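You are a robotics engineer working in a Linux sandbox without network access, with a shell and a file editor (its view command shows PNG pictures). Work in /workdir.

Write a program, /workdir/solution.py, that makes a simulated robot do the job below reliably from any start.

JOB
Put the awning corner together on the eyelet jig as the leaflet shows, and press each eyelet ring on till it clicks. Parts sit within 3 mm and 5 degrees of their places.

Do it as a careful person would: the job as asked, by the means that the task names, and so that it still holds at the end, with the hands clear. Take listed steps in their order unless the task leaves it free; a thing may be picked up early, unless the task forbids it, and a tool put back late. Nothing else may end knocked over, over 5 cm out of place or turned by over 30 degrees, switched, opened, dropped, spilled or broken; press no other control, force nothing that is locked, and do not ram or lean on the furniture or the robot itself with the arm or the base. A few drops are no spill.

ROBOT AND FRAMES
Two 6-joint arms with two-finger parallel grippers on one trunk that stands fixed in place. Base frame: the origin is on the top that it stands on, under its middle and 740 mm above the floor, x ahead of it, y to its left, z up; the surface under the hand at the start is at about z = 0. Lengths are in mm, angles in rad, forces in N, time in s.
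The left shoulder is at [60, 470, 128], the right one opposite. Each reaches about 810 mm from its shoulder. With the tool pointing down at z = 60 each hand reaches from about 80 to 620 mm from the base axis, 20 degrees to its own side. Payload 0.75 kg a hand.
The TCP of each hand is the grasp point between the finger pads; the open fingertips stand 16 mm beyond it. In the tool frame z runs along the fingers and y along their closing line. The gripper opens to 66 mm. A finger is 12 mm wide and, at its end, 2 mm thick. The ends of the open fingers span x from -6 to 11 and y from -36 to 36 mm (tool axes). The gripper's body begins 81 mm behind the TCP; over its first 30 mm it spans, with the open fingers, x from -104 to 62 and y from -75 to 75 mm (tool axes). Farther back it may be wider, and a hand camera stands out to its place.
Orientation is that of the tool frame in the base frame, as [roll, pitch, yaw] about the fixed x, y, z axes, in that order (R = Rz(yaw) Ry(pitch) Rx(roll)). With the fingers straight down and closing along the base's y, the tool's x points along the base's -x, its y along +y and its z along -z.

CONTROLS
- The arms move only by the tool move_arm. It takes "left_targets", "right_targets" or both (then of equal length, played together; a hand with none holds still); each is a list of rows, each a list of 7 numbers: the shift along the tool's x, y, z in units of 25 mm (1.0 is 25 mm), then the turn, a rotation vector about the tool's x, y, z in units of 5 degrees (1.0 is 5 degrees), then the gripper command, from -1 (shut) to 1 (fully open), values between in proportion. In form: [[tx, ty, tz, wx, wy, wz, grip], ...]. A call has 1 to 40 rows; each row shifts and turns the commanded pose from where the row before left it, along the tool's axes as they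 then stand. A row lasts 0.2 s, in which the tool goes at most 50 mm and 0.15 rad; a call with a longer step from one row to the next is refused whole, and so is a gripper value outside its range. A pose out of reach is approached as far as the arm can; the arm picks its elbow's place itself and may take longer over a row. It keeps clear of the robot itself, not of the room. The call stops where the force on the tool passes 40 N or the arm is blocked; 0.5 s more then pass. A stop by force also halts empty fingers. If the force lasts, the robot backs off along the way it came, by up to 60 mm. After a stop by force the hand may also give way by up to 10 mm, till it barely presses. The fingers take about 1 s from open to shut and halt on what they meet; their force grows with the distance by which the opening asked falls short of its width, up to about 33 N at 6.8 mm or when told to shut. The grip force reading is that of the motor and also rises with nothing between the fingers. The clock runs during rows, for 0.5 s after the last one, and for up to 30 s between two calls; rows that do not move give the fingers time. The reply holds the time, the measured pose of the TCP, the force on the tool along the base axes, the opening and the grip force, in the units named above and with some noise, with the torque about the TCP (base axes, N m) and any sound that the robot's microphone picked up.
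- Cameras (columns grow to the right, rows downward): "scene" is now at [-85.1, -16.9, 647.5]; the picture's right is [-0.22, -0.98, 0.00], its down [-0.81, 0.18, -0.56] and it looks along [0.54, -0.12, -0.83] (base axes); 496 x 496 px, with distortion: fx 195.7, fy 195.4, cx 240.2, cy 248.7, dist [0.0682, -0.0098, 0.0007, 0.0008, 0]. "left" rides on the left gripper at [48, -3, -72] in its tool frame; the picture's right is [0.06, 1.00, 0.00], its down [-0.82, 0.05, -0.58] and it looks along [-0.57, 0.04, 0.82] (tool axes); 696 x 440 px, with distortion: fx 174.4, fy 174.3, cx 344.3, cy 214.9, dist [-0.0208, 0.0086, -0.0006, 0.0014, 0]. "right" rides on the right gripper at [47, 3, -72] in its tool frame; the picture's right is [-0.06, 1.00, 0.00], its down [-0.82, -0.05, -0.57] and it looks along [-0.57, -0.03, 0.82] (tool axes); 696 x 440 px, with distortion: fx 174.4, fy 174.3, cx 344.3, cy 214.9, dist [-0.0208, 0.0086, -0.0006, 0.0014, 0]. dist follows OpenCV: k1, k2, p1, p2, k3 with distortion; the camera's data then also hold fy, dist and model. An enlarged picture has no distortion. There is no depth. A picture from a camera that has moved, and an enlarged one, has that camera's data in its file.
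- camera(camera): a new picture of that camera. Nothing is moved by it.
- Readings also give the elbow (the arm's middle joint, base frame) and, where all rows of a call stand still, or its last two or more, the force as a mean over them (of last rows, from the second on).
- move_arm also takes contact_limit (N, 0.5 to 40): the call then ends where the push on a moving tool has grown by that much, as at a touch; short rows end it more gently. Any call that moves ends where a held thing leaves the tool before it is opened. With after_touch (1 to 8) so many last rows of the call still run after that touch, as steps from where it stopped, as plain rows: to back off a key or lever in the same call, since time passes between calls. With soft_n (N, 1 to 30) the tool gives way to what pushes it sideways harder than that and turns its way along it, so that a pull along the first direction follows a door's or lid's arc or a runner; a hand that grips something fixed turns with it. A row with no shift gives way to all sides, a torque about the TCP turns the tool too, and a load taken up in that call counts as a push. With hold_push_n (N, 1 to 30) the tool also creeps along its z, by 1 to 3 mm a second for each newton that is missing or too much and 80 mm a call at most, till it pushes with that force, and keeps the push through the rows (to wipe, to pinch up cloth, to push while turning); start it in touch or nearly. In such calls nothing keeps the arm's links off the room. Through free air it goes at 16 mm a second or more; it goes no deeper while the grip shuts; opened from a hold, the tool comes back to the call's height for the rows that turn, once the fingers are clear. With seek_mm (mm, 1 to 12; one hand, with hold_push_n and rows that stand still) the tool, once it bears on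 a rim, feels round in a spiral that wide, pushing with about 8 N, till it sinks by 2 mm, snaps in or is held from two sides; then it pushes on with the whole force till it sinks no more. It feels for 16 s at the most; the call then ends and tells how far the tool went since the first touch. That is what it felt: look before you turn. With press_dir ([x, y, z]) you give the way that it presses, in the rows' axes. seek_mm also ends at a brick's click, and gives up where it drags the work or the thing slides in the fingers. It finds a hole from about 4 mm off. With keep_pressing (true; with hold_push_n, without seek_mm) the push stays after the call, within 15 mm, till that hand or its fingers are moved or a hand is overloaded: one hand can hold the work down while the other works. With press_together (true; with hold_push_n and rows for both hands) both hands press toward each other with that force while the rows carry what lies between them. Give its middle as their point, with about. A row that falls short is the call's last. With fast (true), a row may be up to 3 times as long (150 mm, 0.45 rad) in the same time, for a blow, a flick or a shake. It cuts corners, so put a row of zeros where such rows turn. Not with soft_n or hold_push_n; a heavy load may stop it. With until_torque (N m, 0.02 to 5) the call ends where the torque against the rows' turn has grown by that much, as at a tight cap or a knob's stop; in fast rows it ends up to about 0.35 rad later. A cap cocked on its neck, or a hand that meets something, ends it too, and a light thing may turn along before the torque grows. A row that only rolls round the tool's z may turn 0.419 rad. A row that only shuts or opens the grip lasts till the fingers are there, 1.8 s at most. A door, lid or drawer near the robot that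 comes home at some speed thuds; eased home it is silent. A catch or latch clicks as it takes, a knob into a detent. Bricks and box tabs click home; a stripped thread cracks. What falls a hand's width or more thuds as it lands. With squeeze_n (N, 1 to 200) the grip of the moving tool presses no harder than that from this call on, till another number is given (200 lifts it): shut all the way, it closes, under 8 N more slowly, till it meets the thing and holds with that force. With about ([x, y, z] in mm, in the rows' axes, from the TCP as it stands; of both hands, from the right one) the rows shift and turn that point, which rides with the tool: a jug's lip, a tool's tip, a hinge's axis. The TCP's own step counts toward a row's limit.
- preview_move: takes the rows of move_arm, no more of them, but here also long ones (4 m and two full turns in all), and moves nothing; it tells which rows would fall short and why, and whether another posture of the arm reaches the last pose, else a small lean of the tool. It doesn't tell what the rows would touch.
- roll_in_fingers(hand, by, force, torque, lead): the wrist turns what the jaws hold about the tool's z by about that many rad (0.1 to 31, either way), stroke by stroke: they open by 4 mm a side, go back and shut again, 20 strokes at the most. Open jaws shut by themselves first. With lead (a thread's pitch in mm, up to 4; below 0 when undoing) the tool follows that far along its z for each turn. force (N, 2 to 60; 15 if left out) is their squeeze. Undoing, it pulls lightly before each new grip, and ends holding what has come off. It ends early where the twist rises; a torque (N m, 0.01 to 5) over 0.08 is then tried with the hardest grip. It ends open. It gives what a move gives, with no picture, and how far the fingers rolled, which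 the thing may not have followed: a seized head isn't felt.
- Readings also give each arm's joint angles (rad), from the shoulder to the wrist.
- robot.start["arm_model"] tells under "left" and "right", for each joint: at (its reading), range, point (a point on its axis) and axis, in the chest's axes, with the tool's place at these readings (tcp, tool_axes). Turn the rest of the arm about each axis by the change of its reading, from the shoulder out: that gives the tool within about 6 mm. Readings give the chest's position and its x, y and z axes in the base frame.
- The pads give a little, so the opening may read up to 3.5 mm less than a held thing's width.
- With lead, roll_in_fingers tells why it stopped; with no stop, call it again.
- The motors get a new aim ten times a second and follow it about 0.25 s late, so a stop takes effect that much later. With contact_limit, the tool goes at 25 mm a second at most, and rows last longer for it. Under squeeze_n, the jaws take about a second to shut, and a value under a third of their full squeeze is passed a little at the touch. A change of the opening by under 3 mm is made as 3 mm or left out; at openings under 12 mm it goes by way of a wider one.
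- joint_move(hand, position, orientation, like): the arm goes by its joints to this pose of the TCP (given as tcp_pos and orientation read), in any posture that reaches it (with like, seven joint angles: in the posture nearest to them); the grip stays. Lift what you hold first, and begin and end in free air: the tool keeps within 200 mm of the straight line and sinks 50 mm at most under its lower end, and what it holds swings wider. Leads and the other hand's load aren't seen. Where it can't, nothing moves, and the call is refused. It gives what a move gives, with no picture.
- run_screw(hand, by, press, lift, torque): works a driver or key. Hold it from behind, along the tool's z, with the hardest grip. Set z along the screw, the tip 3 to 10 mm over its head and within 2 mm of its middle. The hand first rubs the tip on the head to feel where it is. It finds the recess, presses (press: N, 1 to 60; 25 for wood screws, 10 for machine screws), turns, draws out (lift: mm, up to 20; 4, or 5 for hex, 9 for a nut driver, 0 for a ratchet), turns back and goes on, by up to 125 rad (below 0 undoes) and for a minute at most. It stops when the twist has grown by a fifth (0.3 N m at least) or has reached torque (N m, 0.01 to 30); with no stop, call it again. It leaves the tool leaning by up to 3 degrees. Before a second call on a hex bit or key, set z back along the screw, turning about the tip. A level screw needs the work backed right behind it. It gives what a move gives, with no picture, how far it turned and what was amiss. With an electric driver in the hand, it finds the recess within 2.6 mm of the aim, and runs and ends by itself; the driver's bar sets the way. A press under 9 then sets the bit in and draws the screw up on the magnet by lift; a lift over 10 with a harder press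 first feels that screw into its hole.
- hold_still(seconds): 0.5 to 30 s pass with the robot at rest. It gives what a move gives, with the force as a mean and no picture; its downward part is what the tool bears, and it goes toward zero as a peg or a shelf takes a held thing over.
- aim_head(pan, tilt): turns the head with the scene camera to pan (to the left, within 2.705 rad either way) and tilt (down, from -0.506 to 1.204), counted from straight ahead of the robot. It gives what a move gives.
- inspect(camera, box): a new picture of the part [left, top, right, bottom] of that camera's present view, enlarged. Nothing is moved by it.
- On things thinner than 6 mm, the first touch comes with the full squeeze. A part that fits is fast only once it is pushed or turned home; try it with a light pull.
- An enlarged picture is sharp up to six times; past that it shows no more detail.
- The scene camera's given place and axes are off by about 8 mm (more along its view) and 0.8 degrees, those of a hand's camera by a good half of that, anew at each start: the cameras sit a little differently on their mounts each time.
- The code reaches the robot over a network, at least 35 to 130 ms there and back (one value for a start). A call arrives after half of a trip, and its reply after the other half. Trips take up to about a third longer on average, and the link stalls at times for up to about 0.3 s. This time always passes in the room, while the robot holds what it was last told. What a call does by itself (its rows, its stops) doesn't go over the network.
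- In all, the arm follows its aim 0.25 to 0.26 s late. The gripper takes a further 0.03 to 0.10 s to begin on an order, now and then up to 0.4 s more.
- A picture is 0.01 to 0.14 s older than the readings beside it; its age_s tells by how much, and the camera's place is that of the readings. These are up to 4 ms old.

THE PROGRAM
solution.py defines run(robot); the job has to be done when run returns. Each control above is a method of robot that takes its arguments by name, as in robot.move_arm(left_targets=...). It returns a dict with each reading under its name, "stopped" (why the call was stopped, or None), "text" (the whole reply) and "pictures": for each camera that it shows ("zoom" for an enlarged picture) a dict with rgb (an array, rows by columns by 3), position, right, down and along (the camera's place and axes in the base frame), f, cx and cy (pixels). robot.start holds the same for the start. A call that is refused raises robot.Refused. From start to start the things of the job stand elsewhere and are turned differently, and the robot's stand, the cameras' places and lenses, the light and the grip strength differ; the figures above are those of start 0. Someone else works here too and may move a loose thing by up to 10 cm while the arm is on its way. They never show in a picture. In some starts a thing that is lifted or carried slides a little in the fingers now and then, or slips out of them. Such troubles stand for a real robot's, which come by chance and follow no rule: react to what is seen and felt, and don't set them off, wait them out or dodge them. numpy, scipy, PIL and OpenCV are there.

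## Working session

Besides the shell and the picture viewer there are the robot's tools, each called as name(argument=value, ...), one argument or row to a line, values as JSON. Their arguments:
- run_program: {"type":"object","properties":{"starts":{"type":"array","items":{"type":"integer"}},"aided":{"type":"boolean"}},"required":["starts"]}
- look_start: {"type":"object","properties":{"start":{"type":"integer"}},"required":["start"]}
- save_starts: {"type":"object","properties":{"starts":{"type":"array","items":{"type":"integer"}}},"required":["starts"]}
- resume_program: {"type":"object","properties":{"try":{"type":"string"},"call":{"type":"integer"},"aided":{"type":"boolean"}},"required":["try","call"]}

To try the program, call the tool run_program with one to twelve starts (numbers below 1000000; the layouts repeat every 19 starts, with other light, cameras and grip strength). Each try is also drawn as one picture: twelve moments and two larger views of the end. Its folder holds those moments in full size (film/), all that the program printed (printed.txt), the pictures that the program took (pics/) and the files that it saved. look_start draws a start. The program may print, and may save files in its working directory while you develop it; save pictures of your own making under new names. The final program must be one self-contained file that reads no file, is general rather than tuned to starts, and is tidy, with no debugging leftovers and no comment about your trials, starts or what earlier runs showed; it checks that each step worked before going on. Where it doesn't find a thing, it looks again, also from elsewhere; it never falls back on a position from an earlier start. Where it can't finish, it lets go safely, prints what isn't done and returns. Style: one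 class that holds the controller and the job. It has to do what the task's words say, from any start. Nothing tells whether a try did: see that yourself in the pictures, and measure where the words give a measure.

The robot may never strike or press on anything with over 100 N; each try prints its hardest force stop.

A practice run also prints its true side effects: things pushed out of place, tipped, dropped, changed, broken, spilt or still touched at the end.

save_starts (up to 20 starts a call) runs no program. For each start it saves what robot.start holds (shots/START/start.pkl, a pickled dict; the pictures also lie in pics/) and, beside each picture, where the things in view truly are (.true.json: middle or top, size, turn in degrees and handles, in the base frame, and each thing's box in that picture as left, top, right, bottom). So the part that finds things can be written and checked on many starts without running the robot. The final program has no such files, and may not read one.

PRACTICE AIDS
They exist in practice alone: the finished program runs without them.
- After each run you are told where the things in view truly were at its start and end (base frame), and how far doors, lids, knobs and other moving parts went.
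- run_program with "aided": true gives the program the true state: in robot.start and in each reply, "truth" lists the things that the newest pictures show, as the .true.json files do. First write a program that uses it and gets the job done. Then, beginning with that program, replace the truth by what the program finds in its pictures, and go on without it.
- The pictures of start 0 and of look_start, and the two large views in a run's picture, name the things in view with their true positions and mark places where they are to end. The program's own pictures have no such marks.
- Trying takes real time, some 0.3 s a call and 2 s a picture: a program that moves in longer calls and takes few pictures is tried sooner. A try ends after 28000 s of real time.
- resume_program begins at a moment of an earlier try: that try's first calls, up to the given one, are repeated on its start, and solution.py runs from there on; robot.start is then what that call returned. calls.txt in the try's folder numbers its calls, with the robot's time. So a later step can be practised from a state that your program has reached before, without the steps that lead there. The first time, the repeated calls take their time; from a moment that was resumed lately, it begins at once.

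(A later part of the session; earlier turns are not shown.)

```bash
cd /workdir; ls; ls dev runs; wc -l dev/core.py; sed -n 1,420p dev/core.py
```

```text
dev
pics
runs
shots
solution.py
start0
dev:
a.png
an1.py
an2.py
an3.py
an4.py
b.png
base.py
core.py
dbg.py
e1.py
e2.py
e3.py
e4.py
e5.py
e6.py
kin.py
m.png
m1.py
m2.py
m3.py
m4.py
m5.py
m6.py
m7.py
m8.py
m9.py
mont.py
o1.py
o2.py
obs.pkl
p1.py
sheet.py
t1.py
vis0.py
x1.py

runs:
002_start1
003_start4
004_start4
005_start4
006_start4
007_start4
007_start9
008_start4
009_start0
009_start1
010_start19
010_start2
010_start20
010_start3
010_start4
010_start5
010_start6
010_start7
010_start8
010_start9
011_start10
011_start11
011_start12
011_start13
011_start14
011_start15
011_start16
011_start17
011_start18
012_start3
013_start3
013_start5
1078 dev/core.py
"""Assembles the awning corner on the eyelet jig: barrels, canvas, leather, rings.

Poses are 4 x 4 matrices in the base frame, in mm. A hand's frame is the tool's, moved to the
middle of the fingertips. A part's frame lies under it, at its axis or its corner hole.
"""
from itertools import permutations, product
from types import SimpleNamespace as Record

import cv2
import numpy as np
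from numpy.linalg import inv, norm
from scipy.spatial.transform import Rotation

# Robot
JOINTS = [0, 1, 3, 4, 5, 6]
FINGERTIPS = np.array([2.85, 0, 16.5])
FULL_GAP = 66
SAG = np.array([0, -17, -8, 0, 0, 0]) / 1000           # command less angle, at rest
PLAY = np.array([5.5, 11, 8, 3, 3, 5]) / 1000          # half the width of the friction band
STIFFNESS = np.array([43, 265, 227, 10, 37, 10]) * 1000.
LEAST_ELBOW = 0.62
DOWN = np.diag([-1., 1, -1])
HAND_BODY = np.array([[x, side * y, -97] for x, y in ((-107, 0), (-107, 40), (-50, 75), (0, 75), (45, 75), (60, 30))
                      for side in (1, -1)], float)
POLE, POLE_RADIUS = np.array([-15, 0]), 40
LEAFLET_LEAN = .34

# Jig and parts
PITCH = 110
POSTS = np.array([[0, 0, 0], [PITCH, 0, 0], [0, -PITCH, 0]], float)
BOARD = (-39.5, 149.5, -149.5, 39.5)
LABEL = (77.4, 92.8, -137.2, -40.8)
BOARD_TOP, ANVIL_TOP, PIN_TOP = 16, 28, 39.2
BARREL_HEIGHT, FLANGE, RING_HEIGHT, SHEET = 16.5, 2, 8, 3
RIM, TUBE = 22, 13
REST_TOP = 14
HALF_WIDTH = {'canvas': 28, 'leather': 26}
SEAT = {'barrel': ANVIL_TOP, 'canvas': ANVIL_TOP + FLANGE, 'leather': ANVIL_TOP + FLANGE + SHEET,
        'ring': ANVIL_TOP + FLANGE + 2 * SHEET}
ENTRY = {kind: (PIN_TOP if kind == 'barrel' else ANVIL_TOP + BARREL_HEIGHT) - seat for kind, seat in SEAT.items()}

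# Grasps
WIDTH = {'barrel': 2 * TUBE, 'ring': 2 * RIM, 'canvas': 56, 'leather': 52}
OPENING = {'barrel': 46, 'ring': 60, 'canvas': FULL_GAP, 'leather': FULL_GAP}
SQUEEZE = {'barrel': 20, 'ring': 200, 'canvas': 12, 'leather': 12}
TIP_HEIGHT = {'barrel': 5, 'ring': 2}
SHEET_GRIP = 46
PECKS = [(0, 0), (0, 0), (1.5, 0), (-1.5, 0), (0, 1.5), (0, -1.5)]

# Colours as the logarithm of their ratio to the table's, and how colour changes across an edge
COLOURS = {'table': (0, 0, 0), 'shade': (-.35, -.36, -.38), 'canvas': (-.37, -.49, -.88),
           'leather': (.05, -.45, -1), 'wood': (.25, -.04, -.5), 'dark': (-1.15, -1.2, -1.22),
           'white': (.35, .23, .1)}
ANY, BRIGHTER, DARKER, BLUER = (0, 0, 0), (.4, .4, .4), (-.4, -.4, -.4), (-.7, 0, .7)
CELL = 2
MAP_X, MAP_Y = np.arange(-90, 620, CELL), np.arange(-660, 660, CELL)


def turn(vector):
    return cv2.Rodrigues(np.array(vector, float))[0]


def turn_of(matrix):
    return Rotation.from_matrix(matrix[:3, :3]).as_rotvec()


def pose(place=(0, 0, 0), axes=np.eye(3)):
    matrix = np.eye(4)
    matrix[:3, :3], matrix[:3, 3] = axes, place
    return matrix


def twist(six):
    return pose(six[:3], turn(six[3:]))


def twist_of(matrix):
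    return np.r_[matrix[:3, 3], turn_of(matrix)]


def level(place, yaw=0.):
    return pose(place, turn([0, 0, yaw]))


def yaw_of(matrix):
    return np.arctan2(matrix[1, 0], matrix[0, 0])


def apply(matrix, points):
    return np.asarray(points) @ matrix[:3, :3].T + matrix[:3, 3]


def raised(matrix, height):
    return pose([0, 0, height]) @ matrix


def project(view, points):
    """Pixels of points that are given in the camera's frame."""
    return points[..., :2] / np.maximum(points[..., 2:], 1) * view.f + view.centre


def sample(image, pixels):
    return cv2.remap(image, pixels.astype(np.float32), None, cv2.INTER_LINEAR,
                     borderMode=cv2.BORDER_REPLICATE)


def segment(start, end, change, count):
    """Edge rows: point, direction, and the change of colour toward the direction's right."""
    start, end = np.array(start, float), np.array(end, float)
    points = start + np.outer((np.arange(count) + .5) / count, end - start)
    return np.c_[points, np.tile(np.r_[(end - start) / norm(end - start), change], (count, 1))]


def circle(centre, radius, height, change, count=40):
    """Edge rows of a level circle; the change of colour counts outward."""
    angle = (np.arange(count) + .5) * 2 * np.pi / count
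    cos, sin = np.cos(angle), np.sin(angle)
    return np.c_[centre[0] + radius * cos, centre[1] + radius * sin, height + 0 * cos,
                 -sin, cos, 0 * cos, np.tile(change, (count, 1))]


def outline(corners, height, change, margin=0., spacing=5):
    """Edge rows of a level polygon that runs anticlockwise, less a margin at the corners."""
    rows = []
    for start, end in zip(corners, np.roll(corners, -1, 0)):
        length = norm(end - start)
        inset = (end - start) * margin / length
        rows.append(segment([*(start + inset), height], [*(end - inset), height], change,
                            max(3, int((length - 2 * margin) / spacing))))
    return np.vstack(rows)


def rectangle(x0, x1, y0, y1):
    return np.array([[x0, y0], [x1, y0], [x1, y1], [x0, y1]])


def corner_shape(half):
    far = PITCH + half
    return np.array([[-half, half], [-half, -far], [half, -far], [half, -half], [far, -half],
                     [far, half]], float)


def box_distance(points, x0, x1, y0, y1):
    x, y = points[..., 0], points[..., 1]
    dx, dy = np.maximum(x0 - x, x - x1), np.maximum(y0 - y, y - y1)
    return np.hypot(np.maximum(dx, 0), np.maximum(dy, 0)) + np.minimum(np.maximum(dx, dy), 0)


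def corner_distance(points, half):
    return np.minimum(box_distance(points, -half, PITCH + half, -half, half),
                      box_distance(points, -half, half, -PITCH - half, half))


def facing(edges, eye):
    """Whether the eye lies on the right of each level edge, where its outside is."""
    return (eye[0] - edges[:, 0]) * edges[:, 4] > (eye[1] - edges[:, 1]) * edges[:, 3]


def sight_line(edges, eye, height):
    """Where the lines from the edges to the eye pass the given height."""
    points = edges[:, :3]
    return points + (eye - points) * ((height - points[:, 2]) / (eye[2] - points[:, 2]))[:, None]


def unhidden(edges, eye, centre, radius, bottom, top):
    """The edges that an upright cylinder does not hide."""
    seen = np.ones(len(edges), bool)
    for height in np.linspace(bottom, top, 4):
        away = norm(sight_line(edges, eye, height)[:, :2] - centre[:2], axis=1)
        seen &= (edges[:, 2] > height - .1) | (away > radius)
    return edges[seen]


class AwningCorner:
    """The controller of both arms and the job that they do."""

    def __init__(self, robot):
        self.robot = robot
        self.reading = robot.start
        self.arms = [self.describe_arm(name) for name in ('left', 'right')]
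        self.scene = None
        self.jig = None
        self.leaflet = None
        self.loose = []
        self.scene_shift = np.eye(4)
        self.doubt = np.diag(np.r_[([.045] * 6 + [1.5] * 3 + [.008] * 3) * 2, 12, 12, .03] ** 2)
        self.placed = {'barrel': set(), 'canvas': set(), 'leather': set(), 'ring': set()}
        self.sounds = []

    # ---------------------------------------------------------------- kinematics

    def describe_arm(self, name):
        model = self.robot.start['arm_model'][name]
        chest = pose(self.reading['chest position'], np.transpose(self.reading['chest axes']))
        axes = np.array(model['axis'])[JOINTS] @ chest[:3, :3].T
        tool_axes = Rotation.from_matrix(np.transpose(model['tool_axes'])).as_matrix()
        arm = Record(name=name, axes=axes / norm(axes, axis=1)[:, None],
                     points=apply(chest, np.array(model['point'])[JOINTS]),
                     home=np.array(model['at'])[JOINTS], limits=np.array(model['range'])[JOINTS],
                     hand=chest @ pose(model['tcp'], tool_axes) @ pose(FINGERTIPS),
                     error=np.zeros(12), sag=SAG.copy(), command=None, grip=1., parked=False,
                     lens=self.view_of(self.robot.start['pictures'][name]), mount=np.eye(4),
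                     held=None)
        arm.side = np.sign(arm.points[0, 1])
        arm.camera = inv(self.read_pose(arm)) @ arm.lens.pose
        return arm

    @staticmethod
    def forward(arm, joints):
        """The hand's pose and its Jacobian."""
        chain, axes, points = np.eye(4), [], []
        for axis, point, angle in zip(arm.axes, arm.points, joints - arm.home):
            axes.append(chain[:3, :3] @ axis)
            points.append(apply(chain, point))
            step = turn(axis * angle)
            chain = chain @ pose(point - step @ point, step)
        hand = chain @ arm.hand
        return hand, np.vstack([np.cross(axes, hand[:3, 3] - points).T, np.transpose(axes)])

    def inverse(self, arm, goal, joints):
        for _ in range(40):
            hand, jacobian = self.forward(arm, joints)
            miss = np.r_[goal[:3, 3] - hand[:3, 3], turn_of(goal @ inv(hand))]
            step = np.linalg.lstsq(jacobian, miss, rcond=None)[0]
            joints = joints + step / max(1, np.abs(step).max() / .3)
            if np.abs(step).max() < 1e-5:
                return joints
        return None

    def read_pose(self, arm):
        axes = Rotation.from_euler('xyz', self.reading[arm.name + '_orientation']).as_matrix()
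        return pose(self.reading[arm.name + '_tcp_pos'], axes) @ pose(FINGERTIPS)

    def joints(self, arm):
        rough = np.array(self.reading[arm.name + '_joint angles'])[JOINTS]
        fine = self.inverse(arm, self.read_pose(arm), rough)
        return rough if fine is None else fine

    def true_pose(self, arm, joints=None, error=None):
        """Where the hand truly is, given the errors of the joints' zeros and of the hand's seat."""
        joints = self.joints(arm) if joints is None else joints
        error = arm.error if error is None else error
        return self.forward(arm, joints + error[:6])[0] @ twist(error[6:])

    def joints_for(self, arm, goal):
        """The readings at which the hand truly has this pose, or None if it is out of reach."""
        out = goal[:2, 3] - arm.points[0, :2]
        waist = np.arctan2(out[1], out[0])
        roll = (yaw_of(goal @ pose(axes=DOWN)) - waist + np.pi) % (2 * np.pi) - np.pi
        seed = np.array([-arm.side * waist, .2, 1.2, 0, 1.7, roll * np.sign(arm.axes[5, 2])])
        joints = self.inverse(arm, goal @ inv(twist(arm.error[6:])), seed)
        if joints is None:
            return None
        joints = joints - arm.error[:6]
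        within = (joints > arm.limits[:, 0] + .1) & (joints < arm.limits[:, 1] - .1)
        return joints if within.all() and joints[2] > LEAST_ELBOW - .25 else None

    # ---------------------------------------------------------------- motion

    def call(self, control, **arguments):
        reply = getattr(self.robot, control)(**arguments)
        if 'time_s' in reply and 'left_tcp_pos' in reply:
            self.reading = reply
        return reply

    def gap(self, arm):
        return self.reading[arm.name + '_finger_gap']

    def anchor(self, arm, joints):
        """Goes by the joints, which leaves the commanded pose known."""
        tool = self.forward(arm, joints)[0] @ pose(-FINGERTIPS)
        self.call('joint_move', hand=arm.name, position=tool[:3, 3].tolist(),
                  orientation=Rotation.from_matrix(tool[:3, :3]).as_euler('xyz').tolist(),
                  like=np.insert(joints, 2, 0).tolist())
        arm.command = joints

    def send(self, arm, commands, rest=0, **options):
        """Plays commanded joint angles as rows; tells whether all of them ran."""
        rows, tool = [], self.forward(arm, arm.command)[0] @ pose(-FINGERTIPS)
        for joints in commands:
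            goal = self.forward(arm, joints)[0] @ pose(-FINGERTIPS)
            step = twist_of(inv(tool) @ goal)
            count = int(max(norm(step[:3]) / 48, norm(step[3:]) / .145)) + 1
            for index in range(count):
                part = twist_of(inv(tool) @ goal) / (count - index)
                rows.append([*(part[:3] / 25), *(part[3:] / np.radians(5)), arm.grip])
                tool = tool @ twist(part)
            arm.command = joints
        rows += [[0] * 6 + [arm.grip]] * rest
        for first in range(0, len(rows), 40):
            batch = np.array(rows[first:first + 40], float).tolist()
            reply = self.call('move_arm', **{arm.name + '_targets': batch}, **options)
            if reply['stopped'] or 'out of reach' in reply['text']:
                self.recover(arm)
                return False
        return True

    def recover(self, arm):
        """After a stop: rises a little and takes up the commanded pose afresh."""
        self.call('move_arm', **{arm.name + '_targets': [[0, 0, -.8, 0, 0, 0, arm.grip]] * 3})
        self.anchor(arm, self.joints(arm) + arm.sag)

    def follow(self, arm, path, rest=0):
        """Leads the joints along a path, commanding each beyond its friction."""
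        begin = last = self.joints(arm)
        lead = np.clip(arm.command - begin - arm.sag, -PLAY, PLAY)
        commands = []
        for joints in path:
            lead = np.clip(lead + (joints - last) * 2 * PLAY / .0008, -PLAY, PLAY)
            commands.append(joints + arm.sag + lead)
            last = joints
        return self.send(arm, commands, rest), begin, lead

    def glide(self, arm, path, rest=0):
        """Follows a path through free air and learns how far the joints hang."""
        arm.parked = False
        done, begin, lead = self.follow(arm, path, rest)
        if done:
            now = self.joints(arm)
            offset = arm.command - now
            sliding = (np.abs(now - begin) > .001) & (np.abs(lead) > .9 * PLAY)
            arm.sag = np.where(sliding, offset - lead, np.clip(arm.sag, offset - PLAY, offset + PLAY))
            arm.sag = np.clip(arm.sag, SAG - .025, SAG + .025)
        return done

    def path(self, arm, goals, pace):
        """Joint angles along straight lines through true poses, a row's length apart."""
        path, start = [], self.joints(arm)
        for goal in goals:
            end = self.joints_for(arm, goal)
            if end is None:
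                raise Setback('a pose is out of reach')
            origin = self.true_pose(arm, start)[:3, 3]
            count = int(max(norm(goal[:3, 3] - origin) / pace, np.abs(end - start).max() / .13)) + 1
            for share in np.arange(1, count) / count:
                blend = start + share * (end - start)
                between = self.forward(arm, blend)[0]
                between[:3, 3] += origin + share * (goal[:3, 3] - origin) - self.true_pose(arm, blend)[:3, 3]
                joints = self.inverse(arm, between, blend)
                path.append(blend if joints is None else joints)
            path.append(end)
            start = end
        return path

    def move(self, arm, *goals, pace=30, rest=0):
        if not self.glide(arm, self.path(arm, goals, pace), rest):
            raise Setback('the arm was stopped')

    def settle(self, arm, goal, across=.4, height=1.):
        """Brings the fingertips onto a pose closely; the wrist takes out the last sideways miss."""
        for _ in range(6):
            joints = self.joints(arm)
            hand = self.true_pose(arm, joints)
            miss = np.r_[goal[:3, 3] - hand[:3, 3], turn_of(goal @ inv(hand))]
            if abs(miss[2]) > height or norm(miss[:2]) > 2.5 or norm(miss[3:5]) > .025:
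                self.move(arm, goal, pace=12, rest=1)
            elif norm(miss[:2]) > across or abs(miss[5]) > .005:
                jacobian = self.forward(arm, joints + arm.error[:6])[1]
                joints[3:] += np.linalg.solve(jacobian[[0, 1, 5], 3:], miss[[0, 1, 5]])
                self.glide(arm, [joints], rest=1)
            else:
                break

    def travel(self, arm, goal, clear, pace=35):
        """Goes up, across at a clear height and down; it turns only away from the leaflet."""
        here = self.true_pose(arm)
        height = max(clear, min(here[2, 3], goal[2, 3]))
        goals = [raised(end, max(0, height - end[2, 3])) for end in (here, goal)]
        if self.leaflet and norm(turn_of(inv(here) @ goal)) > .3:
            back = [pose([min(0, self.leaflet.foot - 90 - end[0, 3]), 0, 0]) @ end for end in goals]
            goals[1:1] = back
        goals = [end for end in goals if self.joints_for(arm, end) is not None] + [goal]
        kept = [end for before, end in zip([here] + goals, goals) if not np.allclose(before, end)]
        self.move(arm, *(kept or [goal]), pace=pace, rest=2)

    def park(self, arm):
        if not arm.parked:
            self.travel(arm, pose([250, arm.points[0, 1], 240], DOWN), 110, pace=45)
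            arm.parked = True

    def take_turn(self, arm):
        for other in self.arms:
            if other is not arm:
                self.park(other)

    def set_fingers(self, arm, gap, **options):
        arm.grip = 2 * gap / FULL_GAP - 1
        self.send(arm, [], rest=1, **options)

    # ---------------------------------------------------------------- pictures

    @staticmethod
    def view_of(picture):
        axes = Rotation.from_matrix(np.c_[picture['right'], picture['down'], picture['along']])
        rgb = picture['rgb']
        return Record(rgb=rgb, image=cv2.GaussianBlur(rgb.astype(np.float32), (0, 0), .8),
                      f=picture['f'], centre=np.array([picture['cx'], picture['cy']]),
                      pose=pose(picture['position'], axes.as_matrix()),
                      free=np.ones(rgb.shape[:2], np.uint8))

    def enlarge(self, camera, lens, points):
        """An undistorted picture that holds these points of the camera's frame."""
        size = np.array(lens.rgb.shape[1::-1])
        pixels = np.clip(project(lens, points), 0, size)
        low, high = pixels.min(0), pixels.max(0)
        span = size * np.clip(((high - low) / size).max(), 1 / 6, .9)
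        corner = np.clip((low + high - span) / 2, 0, size - span)
        box = np.round(np.r_[corner, corner + span]).astype(int).tolist()
        return self.view_of(self.call('inspect', camera=camera, box=box)['pictures']['zoom'])

    def look(self, arm, points):
        """A hand camera's picture of points of the base frame, with the fingers masked out."""
        camera = arm.mount @ arm.camera
        view = self.enlarge(arm.name, arm.lens, apply(inv(self.true_pose(arm) @ camera), points))
        view.arm, view.joints = arm, self.joints(arm)
        refined = self.inverse(arm, view.pose @ inv(arm.camera), view.joints)
        view.joints = view.joints if refined is None else refined
        view.pose = self.true_pose(arm, view.joints) @ camera
        half = self.gap(arm) / 2
        finger = np.array([[6, half - 1, 1], [-6, half - 1, 1], [-19, half - 1, -80], [-19, 400, -80],
```

```bash
cd /workdir; sed -n 420,780p dev/core.py
```

```text
        finger = np.array([[6, half - 1, 1], [-6, half - 1, 1], [-19, half - 1, -80], [-19, 400, -80],
                           [21, 400, -42], [21, half + 22, -42], [6, half + 3, 1]])
        for side in (1, -1):
            self.mask(view, apply(inv(camera), finger * [1, side, 1]))
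        return view

    @staticmethod
    def mask(view, points):
        cv2.fillPoly(view.free, [np.round(project(view, points)).astype(np.int32)], 0)

    # ---------------------------------------------------------------- edge models

    @staticmethod
    def finger_edges(gap):
        rows = []
        for side in (1, -1):
            y, flip = side * gap / 2, np.array(BRIGHTER) * side
            rows += [segment([3.5, y, 0], [-3.5, y, 0], flip, 8),
                     segment([-5.23, y, -1.9], [-10.13, y, -31.8], flip, 14),
                     segment([13.7, y + side * 7.94, -31.8], [5.62, y + side * 2.26, -2.5], flip, 14)]
        return np.vstack(rows)

    @staticmethod
    def barrel_top(centre, height):
        return np.vstack([circle(centre, 11, height, BRIGHTER), circle(centre, 12, height, ANY)])

    def barrel_edges(self, eye, change=(-1, 0, .4)):
        flange = circle((0, 0), RIM, FLANGE, change, 60)
        flange[facing(flange, eye), 2] = 0
        flange = unhidden(flange, eye, np.zeros(2), TUBE + .5, FLANGE, BARREL_HEIGHT)
        return np.vstack([flange, self.barrel_top((0, 0), BARREL_HEIGHT)])

    @staticmethod
    def ring_edges(eye):
        outer, inner = circle((0, 0), RIM, 6.5, BRIGHTER, 60), circle((0, 0), 13.3, 0, DARKER)
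        outer[facing(outer, eye), 2] = 0
        inner[facing(inner, eye), 2] = RING_HEIGHT - .7
        return np.vstack([outer, inner])

    @staticmethod
    def sheet_edges(kind, eye):
        outer, hole = {'canvas': ((-.3, 0, 1), (-1, 0, 0)), 'leather': ((-.7, 0, 1), (0, -.6, -.6))}[kind]
        border = outline(corner_shape(HALF_WIDTH[kind]), SHEET, outer, margin=15)
        holes = np.vstack([circle(post, 13.8, SHEET, hole, 24) for post in POSTS])
        border[facing(border, eye), 2] = 0
        holes[~facing(holes, eye), 2] = 0
        return np.vstack([border, holes])

    def post_edges(self, index, eye):
        centre = POSTS[index]
        covered = bool(self.placed['canvas'])
        if index in self.placed['barrel']:
            top = self.barrel_top(centre, ANVIL_TOP + BARREL_HEIGHT)
            if covered:
                return top
            base = circle(centre, RIM, SEAT['canvas'], (0, 0, -1))
            return np.vstack([top, unhidden(base, eye, centre, TUBE + .5, SEAT['canvas'],
                                            ANVIL_TOP + BARREL_HEIGHT)])
        foot = circle(centre, 10.1, ANVIL_TOP, ANY, 24)
        base = unhidden(circle(centre, 22.5, ANVIL_TOP, (0, 0, -1)), eye, centre, 10, ANVIL_TOP, PIN_TOP)
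        return np.vstack([circle(centre, 8, PIN_TOP, ANY, 24), foot[facing(foot, eye)], base])

    def jig_edges(self, eye):
        board = outline(rectangle(*BOARD), BOARD_TOP, BLUER, margin=4, spacing=6)
        flat = np.vstack([board[~facing(board, eye)],
                          outline(rectangle(*LABEL), BOARD_TOP, (0, 0, -1), margin=1, spacing=4)])
        for index, post in enumerate(POSTS):
            flat = unhidden(flat, eye, post, 23.5, BOARD_TOP, ANVIL_TOP + FLANGE)
            flat = unhidden(flat, eye, post, RIM if index in self.placed['ring'] else TUBE + 1,
                            ANVIL_TOP, ANVIL_TOP + BARREL_HEIGHT)
        if self.placed['canvas']:
            flat = flat[corner_distance(sight_line(flat, eye, SEAT['leather']), 28) > 4]
        return np.vstack([flat] + [self.post_edges(index, eye) for index in range(3)])

    def edges_of(self, kind):
        if kind in HALF_WIDTH:
            return lambda eye: self.sheet_edges(kind, eye)
        return {'barrel': self.barrel_edges, 'ring': self.ring_edges, 'jig': self.jig_edges}[kind]

    # ---------------------------------------------------------------- fitting

    @staticmethod
    def visible(view, model, thing):
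        """The model's edges in sight, their pixels and normals, and their pixels per mm."""
        seen_from = inv(view.pose) @ thing
        edges = model(inv(seen_from)[:3, 3])
        points = apply(seen_from, edges[:, :3])
        pixels = project(view, points)
        size = np.array(view.free.shape[::-1])
        column, row = np.clip(pixels, 0, size - 1).astype(int).T
        keep = (points[:, 2] > 15) & ((pixels > 3) & (pixels < size - 4)).all(1) & (view.free[row, column] > 0)
        along = project(view, points + .1 * edges[:, 3:6] @ seen_from[:3, :3].T) - pixels
        normals = along[:, ::-1] * [-1, 1] / (norm(along, axis=1)[:, None] + 1e-12)
        return edges[keep], pixels[keep], normals[keep], view.f / points[keep, 2]

    @staticmethod
    def contrast(difference, changes):
        plain = ~changes.any(-1)
        return np.where(plain, norm(difference, axis=-1) * .5, (difference * changes).sum(-1))

    def search(self, view, model, guess, span, step, rises=(0,), yaws=(0,)):
        """The pose on a grid around the guess at which the model's edges have the most contrast."""
        image = np.log(cv2.GaussianBlur(view.image, (0, 0), 1) + 20)
        grid = np.arange(-(span // step), span // step + 1) * step
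        shifts = np.stack(np.meshgrid(grid, grid, rises), -1).reshape(-1, 3)
        best, found = -np.inf, guess
        for yaw in yaws:
            turned = guess @ level((0, 0, 0), yaw)
            edges, _, normals, scale = self.visible(view, model, turned)
            if len(edges) < 15:
                continue
            pixels = project(view, apply(inv(view.pose) @ turned, edges[:, :3] + shifts[:, None]))
            reach = normals * np.maximum(.7 * step * scale, 1.5)[:, None]
            change = sample(image, pixels + reach) - sample(image, pixels - reach)
            score = np.clip(self.contrast(change, edges[:, 6:]), -.25, .25)
            score = (score * sample(view.free, pixels)).mean(1)
            if score.max() > best:
                best, found = score.max(), turned @ pose(shifts[score.argmax()])
        return found

    def nearest_edges(self, view, edges, pixels, normals, reach):
        """Along each normal, the offset and the strength of the best edge within reach."""
        steps = np.arange(-np.ceil(reach) - 1, np.ceil(reach) + 1.1, .5)
        across = pixels[:, None] + normals[:, None] * steps[:, None]
        along = (normals[:, ::-1] * [1, -1])[:, None]
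        profile = sum(sample(view.image, across + along * side) for side in (-1.5, 0, 1.5)) / 3
        change = (profile[:, 2:] - profile[:, :-2]) / (profile.mean(1, keepdims=True) + 20)
        strength = self.contrast(change, edges[:, None, 6:])
        middle, steps = strength[:, 1:-1], steps[2:-2]
        peaks = np.where((middle >= strength[:, :-2]) & (middle > strength[:, 2:]), middle, 0)
        best = (peaks * np.exp(-.8 * (steps / reach) ** 2)).argmax(1)
        before, peak, after = (strength[np.arange(len(best)), best + i] for i in range(3))
        fraction = np.clip(.5 * (before - after) / np.minimum(before - 2 * peak + after, -1e-9), -1, 1)
        return steps[best] + .5 * fraction, peaks[np.arange(len(best)), best]

    def fit(self, view, model, guess, spread, reaches=(2.5, 1.6, 1, .7, .7)):
        """Lays the model's edges onto the picture's; spread is how far the guess may be off."""
        spread, change = np.array(spread, float), np.zeros(6)
        result = Record(pose=guess, share=0., count=0, covariance=np.diag(spread ** 2))
        for reach in reaches:
            edges, pixels, normals, scale = self.visible(view, model, guess @ twist(change))
            if len(edges) < 15:
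                return result
            reach = max(2.5 * reach / .7, reach * np.median(scale))
            offsets, strength = self.nearest_edges(view, edges, pixels, normals, reach)
            found = pixels + normals * offsets[:, None]
            seen_from = inv(view.pose) @ guess

            def misses(six):
                return ((project(view, apply(seen_from @ twist(six), edges[:, :3])) - found) * normals).sum(1)

            for _ in range(3):
                miss = misses(change)
                slope = np.array([misses(change + nudge) - miss for nudge in np.eye(6) * 1e-4]).T / 1e-4
                weight = (strength > .015) / (1 + (miss / (.22 * reach)) ** 2) / (.35 * reach) ** 2
                normal = slope.T @ (slope * weight[:, None]) + np.diag(spread ** -2)
                change = change - np.linalg.solve(normal, slope.T @ (weight * miss) + change / spread ** 2)
        agree = (strength > .015) & (np.abs(misses(change)) < .35 * reach)
        return Record(pose=guess @ twist(change), share=agree.mean(), count=agree.sum(), covariance=inv(normal))

    # ---------------------------------------------------------------- calibration

    def calibrate_camera(self, arm):
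        """Finds how the hand's camera sits, from the outline of the fingers."""
        hand = self.true_pose(arm)
        view = self.look(arm, apply(hand, [[12, y, z] for y in (-48, 48) for z in (12, -30)]))
        view.free[:] = 1
        hand, edges = self.true_pose(arm, view.joints), self.finger_edges(self.gap(arm))
        guess = self.search(view, lambda eye: edges, hand, 14, 1.4, rises=np.arange(-14, 15, 2))
        fit = self.fit(view, lambda eye: edges, guess, [5, 5, 5, .006, .006, .006])
        if fit.share > .7:
            arm.mount = inv(fit.pose) @ hand @ arm.mount
        return fit.share > .7

    def learn(self, view, fit, height=None):
        """Refines the arm's errors with a sighting of the jig, or of a level thing at a known height.

        Returns where the thing is by the refined model."""
        arm = view.arm
        in_hand = inv(self.true_pose(arm, view.joints)) @ fit.pose
        used = slice(0, 6) if height is None else slice(2, 5)
        noise = (fit.covariance + np.diag([.7, .7, .7, .004, .004, .004]) ** 2)[used, used]
        own = slice(0, 12) if arm is self.arms[0] else slice(12, 24)

        def misses(state):
            seen = self.true_pose(arm, view.joints, state[own]) @ in_hand
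            if height is None:
                return twist_of(inv(seen) @ level([*state[24:26], 0], state[26]))
            return twist_of(inv(seen) @ level([*seen[:2, 3], height], yaw_of(seen)))[used]

        state = prior = np.r_[self.arms[0].error, self.arms[1].error, self.jig[:2, 3], yaw_of(self.jig)]
        for _ in range(3):
            miss = misses(state)
            slope = np.array([misses(state + nudge) - miss for nudge in np.eye(27) * 1e-5]).T / 1e-5
            surprise, weight = miss + slope @ (prior - state), inv(slope @ self.doubt @ slope.T + noise)
            gain = self.doubt @ slope.T @ weight
            state = prior - gain @ surprise
        if surprise @ weight @ surprise < 60:
            self.doubt = self.doubt - gain @ slope @ self.doubt
            self.arms[0].error, self.arms[1].error = state[:12], state[12:24]
            self.jig = level([*state[24:26], 0], state[26])
        view.pose = self.true_pose(arm, view.joints) @ arm.mount @ arm.camera
        return self.true_pose(arm, view.joints) @ in_hand

    def sight_jig(self, arm, span=6):
        """The jig's pose as this hand now sees it, or None."""
        corners = rectangle(*(BOARD + np.array([-1, 1, -1, 1]) * (span + 4)))
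        view = self.look(arm, apply(self.jig, np.c_[corners, [20] * 4]))
        step = max(2, span / 14)
        guess = self.search(view, self.jig_edges, self.jig, span, step, rises=np.linspace(-.4, .4, 5) * span,
                            yaws=np.linspace(-1, 1, 5) * span / 600)
        spread = np.r_[[span / 2] * 3, [.015 + span / 900] * 3]
        fit = self.fit(view, self.jig_edges, guess, spread, (2 * step, 1.5 * step, step, 1.6, 1, .7, .7))
        return self.learn(view, fit) if fit.share > .55 and fit.count > 60 else None

    def within_reach(self, arm, goal):
        """The pose, drawn toward the arm's shoulder as far as is needed to reach it with ease."""
        inward = np.r_[arm.points[0, :2] - goal[:2, 3], 0]
        for back in range(0, 300, 15):
            near = pose(inward / norm(inward) * back) @ goal
            if self.reaches(arm, near):
                return near
        raise Setback('a pose is out of reach')

    def calibrate_arm(self, arm):
        """Looks at the fingers and at the jig from several sides."""
        self.take_turn(arm)
        good, seen_fingers = 0, False
        for shift, height, yaw in ((0, 170, 0), (-20, 110, -50), (20, 110, 35), (0, 140, -20), (30, 180, 15)):
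            middle = apply(self.jig, [55, -55, height]) + [10 + shift, 40 * arm.side, 0]
            goal = level(middle, np.radians(yaw) * arm.side) @ pose(axes=DOWN)
            self.travel(arm, self.within_reach(arm, goal), 110)
            seen_fingers = seen_fingers or self.calibrate_camera(arm)
            if seen_fingers and self.sight_jig(arm, (64, 30, 14)[good]) is not None:
                good += 1
            if good == 3:
                return
        raise Setback(f'the {arm.name} hand could not find its bearings')

    # ---------------------------------------------------------------- survey

    @staticmethod
    def colour_map(views):
        """For each colour, where on the table it shows, seen from above."""
        grid = np.stack(np.meshgrid(MAP_X, MAP_Y, [10], indexing='ij'), -1)[:, :, 0]
        ratios, known = np.zeros(grid.shape, np.float32), np.zeros(grid.shape[:2], bool)
        for view in views:
            points = apply(inv(view.pose), grid)
            pixels = project(view, points)
            size = np.array(view.free.shape[::-1])
            seen = (points[..., 2] > 20) & ((pixels > 0) & (pixels < size - 1)).all(-1)
            seen &= sample(view.free, pixels) > 0
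            colours = np.log(sample(view.image, pixels) + 8)
            middle = colours[seen & (np.abs(grid[..., 0] - 230) < 230) & (np.abs(grid[..., 1]) < 420)]
            blueness = middle[:, 2] - middle[:, 0]
            table = np.median(middle[blueness >= np.median(blueness)], 0)
            ratios[seen], known = colours[seen] - table, known | seen
        distances = []
        for colour in COLOURS.values():
            miss = ratios - np.float32(colour)
            grey = miss.mean(-1, keepdims=True)
            distances.append(((miss - grey) ** 2).sum(-1) + .2 * grey[..., 0] ** 2)
        nearest = np.argmin(distances, 0)
        return {name: np.float32(known & (nearest == index)) for index, name in enumerate(COLOURS)}

    @staticmethod
    def match_shape(layer, distance, radius):
        """The score and pose of the best match of a shape, given by its signed distance."""
        small = cv2.resize(layer, None, fx=.5, fy=.5, interpolation=cv2.INTER_AREA)
        steps = np.arange(-(radius // 4), radius // 4 + 1) * 2 * CELL
        grid = np.stack(np.meshgrid(steps, steps, [0], indexing='ij'), -1)[:, :, 0]
        best = (-np.inf, None)
        for yaw in np.radians(np.arange(-180, 180, 4)):
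            away = distance(grid @ turn([0, 0, yaw]))
            kernel = np.float32(away < 0) - np.float32((away > 0) & (away < 16))
            score = cv2.filter2D(small, -1, kernel / (away < 0).sum(), borderType=cv2.BORDER_CONSTANT)
            row, column = np.unravel_index(score.argmax(), score.shape)
            if score.max() > best[0]:
                best = (score.max(), level([MAP_X[2 * row] + 1, MAP_Y[2 * column] + 1, 0], yaw))
        return best

    @staticmethod
    def band(layer, inner, outer):
        """The mean of a layer over a ring around each place."""
        steps = np.arange(-(outer // CELL), outer // CELL + 1) * CELL
        radius = np.hypot(*np.meshgrid(steps, steps))
        kernel = np.float32((radius >= inner) & (radius <= outer))
        return cv2.filter2D(layer, -1, kernel / kernel.sum(), borderType=cv2.BORDER_CONSTANT)

    def find_leaflet(self, layers):
        white = cv2.morphologyEx(np.uint8(layers['white']), cv2.MORPH_OPEN, np.ones((2, 2)))
        white[MAP_X < 250] = 0
        count, labels, stats, _ = cv2.connectedComponentsWithStats(white)
        central = np.abs(MAP_Y[stats[:, 0] + stats[:, 2] // 2]) < 380
        areas = np.r_[0, (stats[:, 4] * central)[1:]]
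        if areas.max() < 800:
            return None
        rows, columns = np.nonzero(labels == areas.argmax())
        foot = np.percentile(MAP_X[rows], 2)
        ends = MAP_Y[columns[MAP_X[rows] < foot + 40]]
        return Record(foot=foot, low=ends.min(), high=ends.max())

    def read_table(self, views):
        """Finds the jig, the leaflet and the loose parts in pictures of the table."""
        layers = self.colour_map(views)
        grid = np.stack(np.meshgrid(MAP_X, MAP_Y, [0], indexing='ij'), -1)[:, :, 0]
        eye = views[0].pose[:3, 3]

        def lowered(thing, height):
            place = eye + (thing[:3, 3] - eye) * (eye[2] - height) / (eye[2] - 10)
            return level([*place[:2], 0], yaw_of(thing))

        def wood(points):
            posts = norm(points[:, :, None] - POSTS, axis=-1).min(-1)
            return np.maximum(box_distance(points, *BOARD), 23 - posts)

        self.leaflet = self.leaflet or self.find_leaflet(layers)
        free = norm(grid, axis=-1) > 62
        if self.leaflet:
            free &= box_distance(grid, self.leaflet.foot, 900, self.leaflet.low - 15, self.leaflet.high + 15) > 3
        if self.jig is None:
            score, jig = self.match_shape((layers['wood'] + layers['leather']) * free, wood, 232)
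            if score < .6:
                return []
            self.jig = lowered(jig, BOARD_TOP)
        on_jig = box_distance(apply(inv(self.jig), grid), *(BOARD + np.array([-4, 6, -4, 4]))) < 0
        free &= ~on_jig
        things = []
        for kind, half in HALF_WIDTH.items():
            score, sheet = self.match_shape(layers[kind] * free, lambda points: corner_distance(points, half), 160)
            if score > .45 and not self.placed[kind]:
                things.append(Record(kind=kind, score=score, height=REST_TOP,
                                     pose=raised(lowered(sheet, 17), REST_TOP)))
        dark, white = layers['dark'] + .6 * layers['shade'], layers['white'] * free
        around = self.band(np.maximum(layers['table'] + layers['shade'], on_jig), 29, 38)
        scores = {'ring': self.band(dark, 14, 21) - self.band(layers['dark'], 0, 8) - self.band(dark, 28, 36),
                  'barrel': .75 * self.band(white, 12, 21) + .5 * self.band((1 - layers['table']) * free, 0, 16)
                  - (self.band(white, 0, 22) < .12) - 2 * (1 - around)}
        for kind, score in scores.items():
            score = score * free * (around > .6)
            while score.max() > .35:
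                row, column = np.unravel_index(score.argmax(), score.shape)
                place = lowered(pose(grid[row, column]), 5)
                things.append(Record(kind=kind, score=score.max(), height=0, pose=place))
                score[norm(grid - grid[row, column], axis=-1) < 38] = 0
        return things

    def survey(self):
        """Parks the hands and maps the table from the head."""
        for arm in self.arms:
            self.park(arm)
        if self.scene is None:
            self.call('aim_head', pan=0., tilt=1.15)
            self.scene = self.view_of(self.call('camera', camera='scene')['pictures']['scene'])
        views = []
        for side in (1, -1):
            corners = [[x, side * y, 0] for x, y in ((-70, -40), (-70, 400), (150, 620), (600, 620), (600, -40))]
            views.append(self.enlarge('scene', self.scene, apply(inv(self.scene.pose), corners)))
            views[-1].pose = self.scene_shift @ views[-1].pose
        self.loose = self.read_table(views)
```

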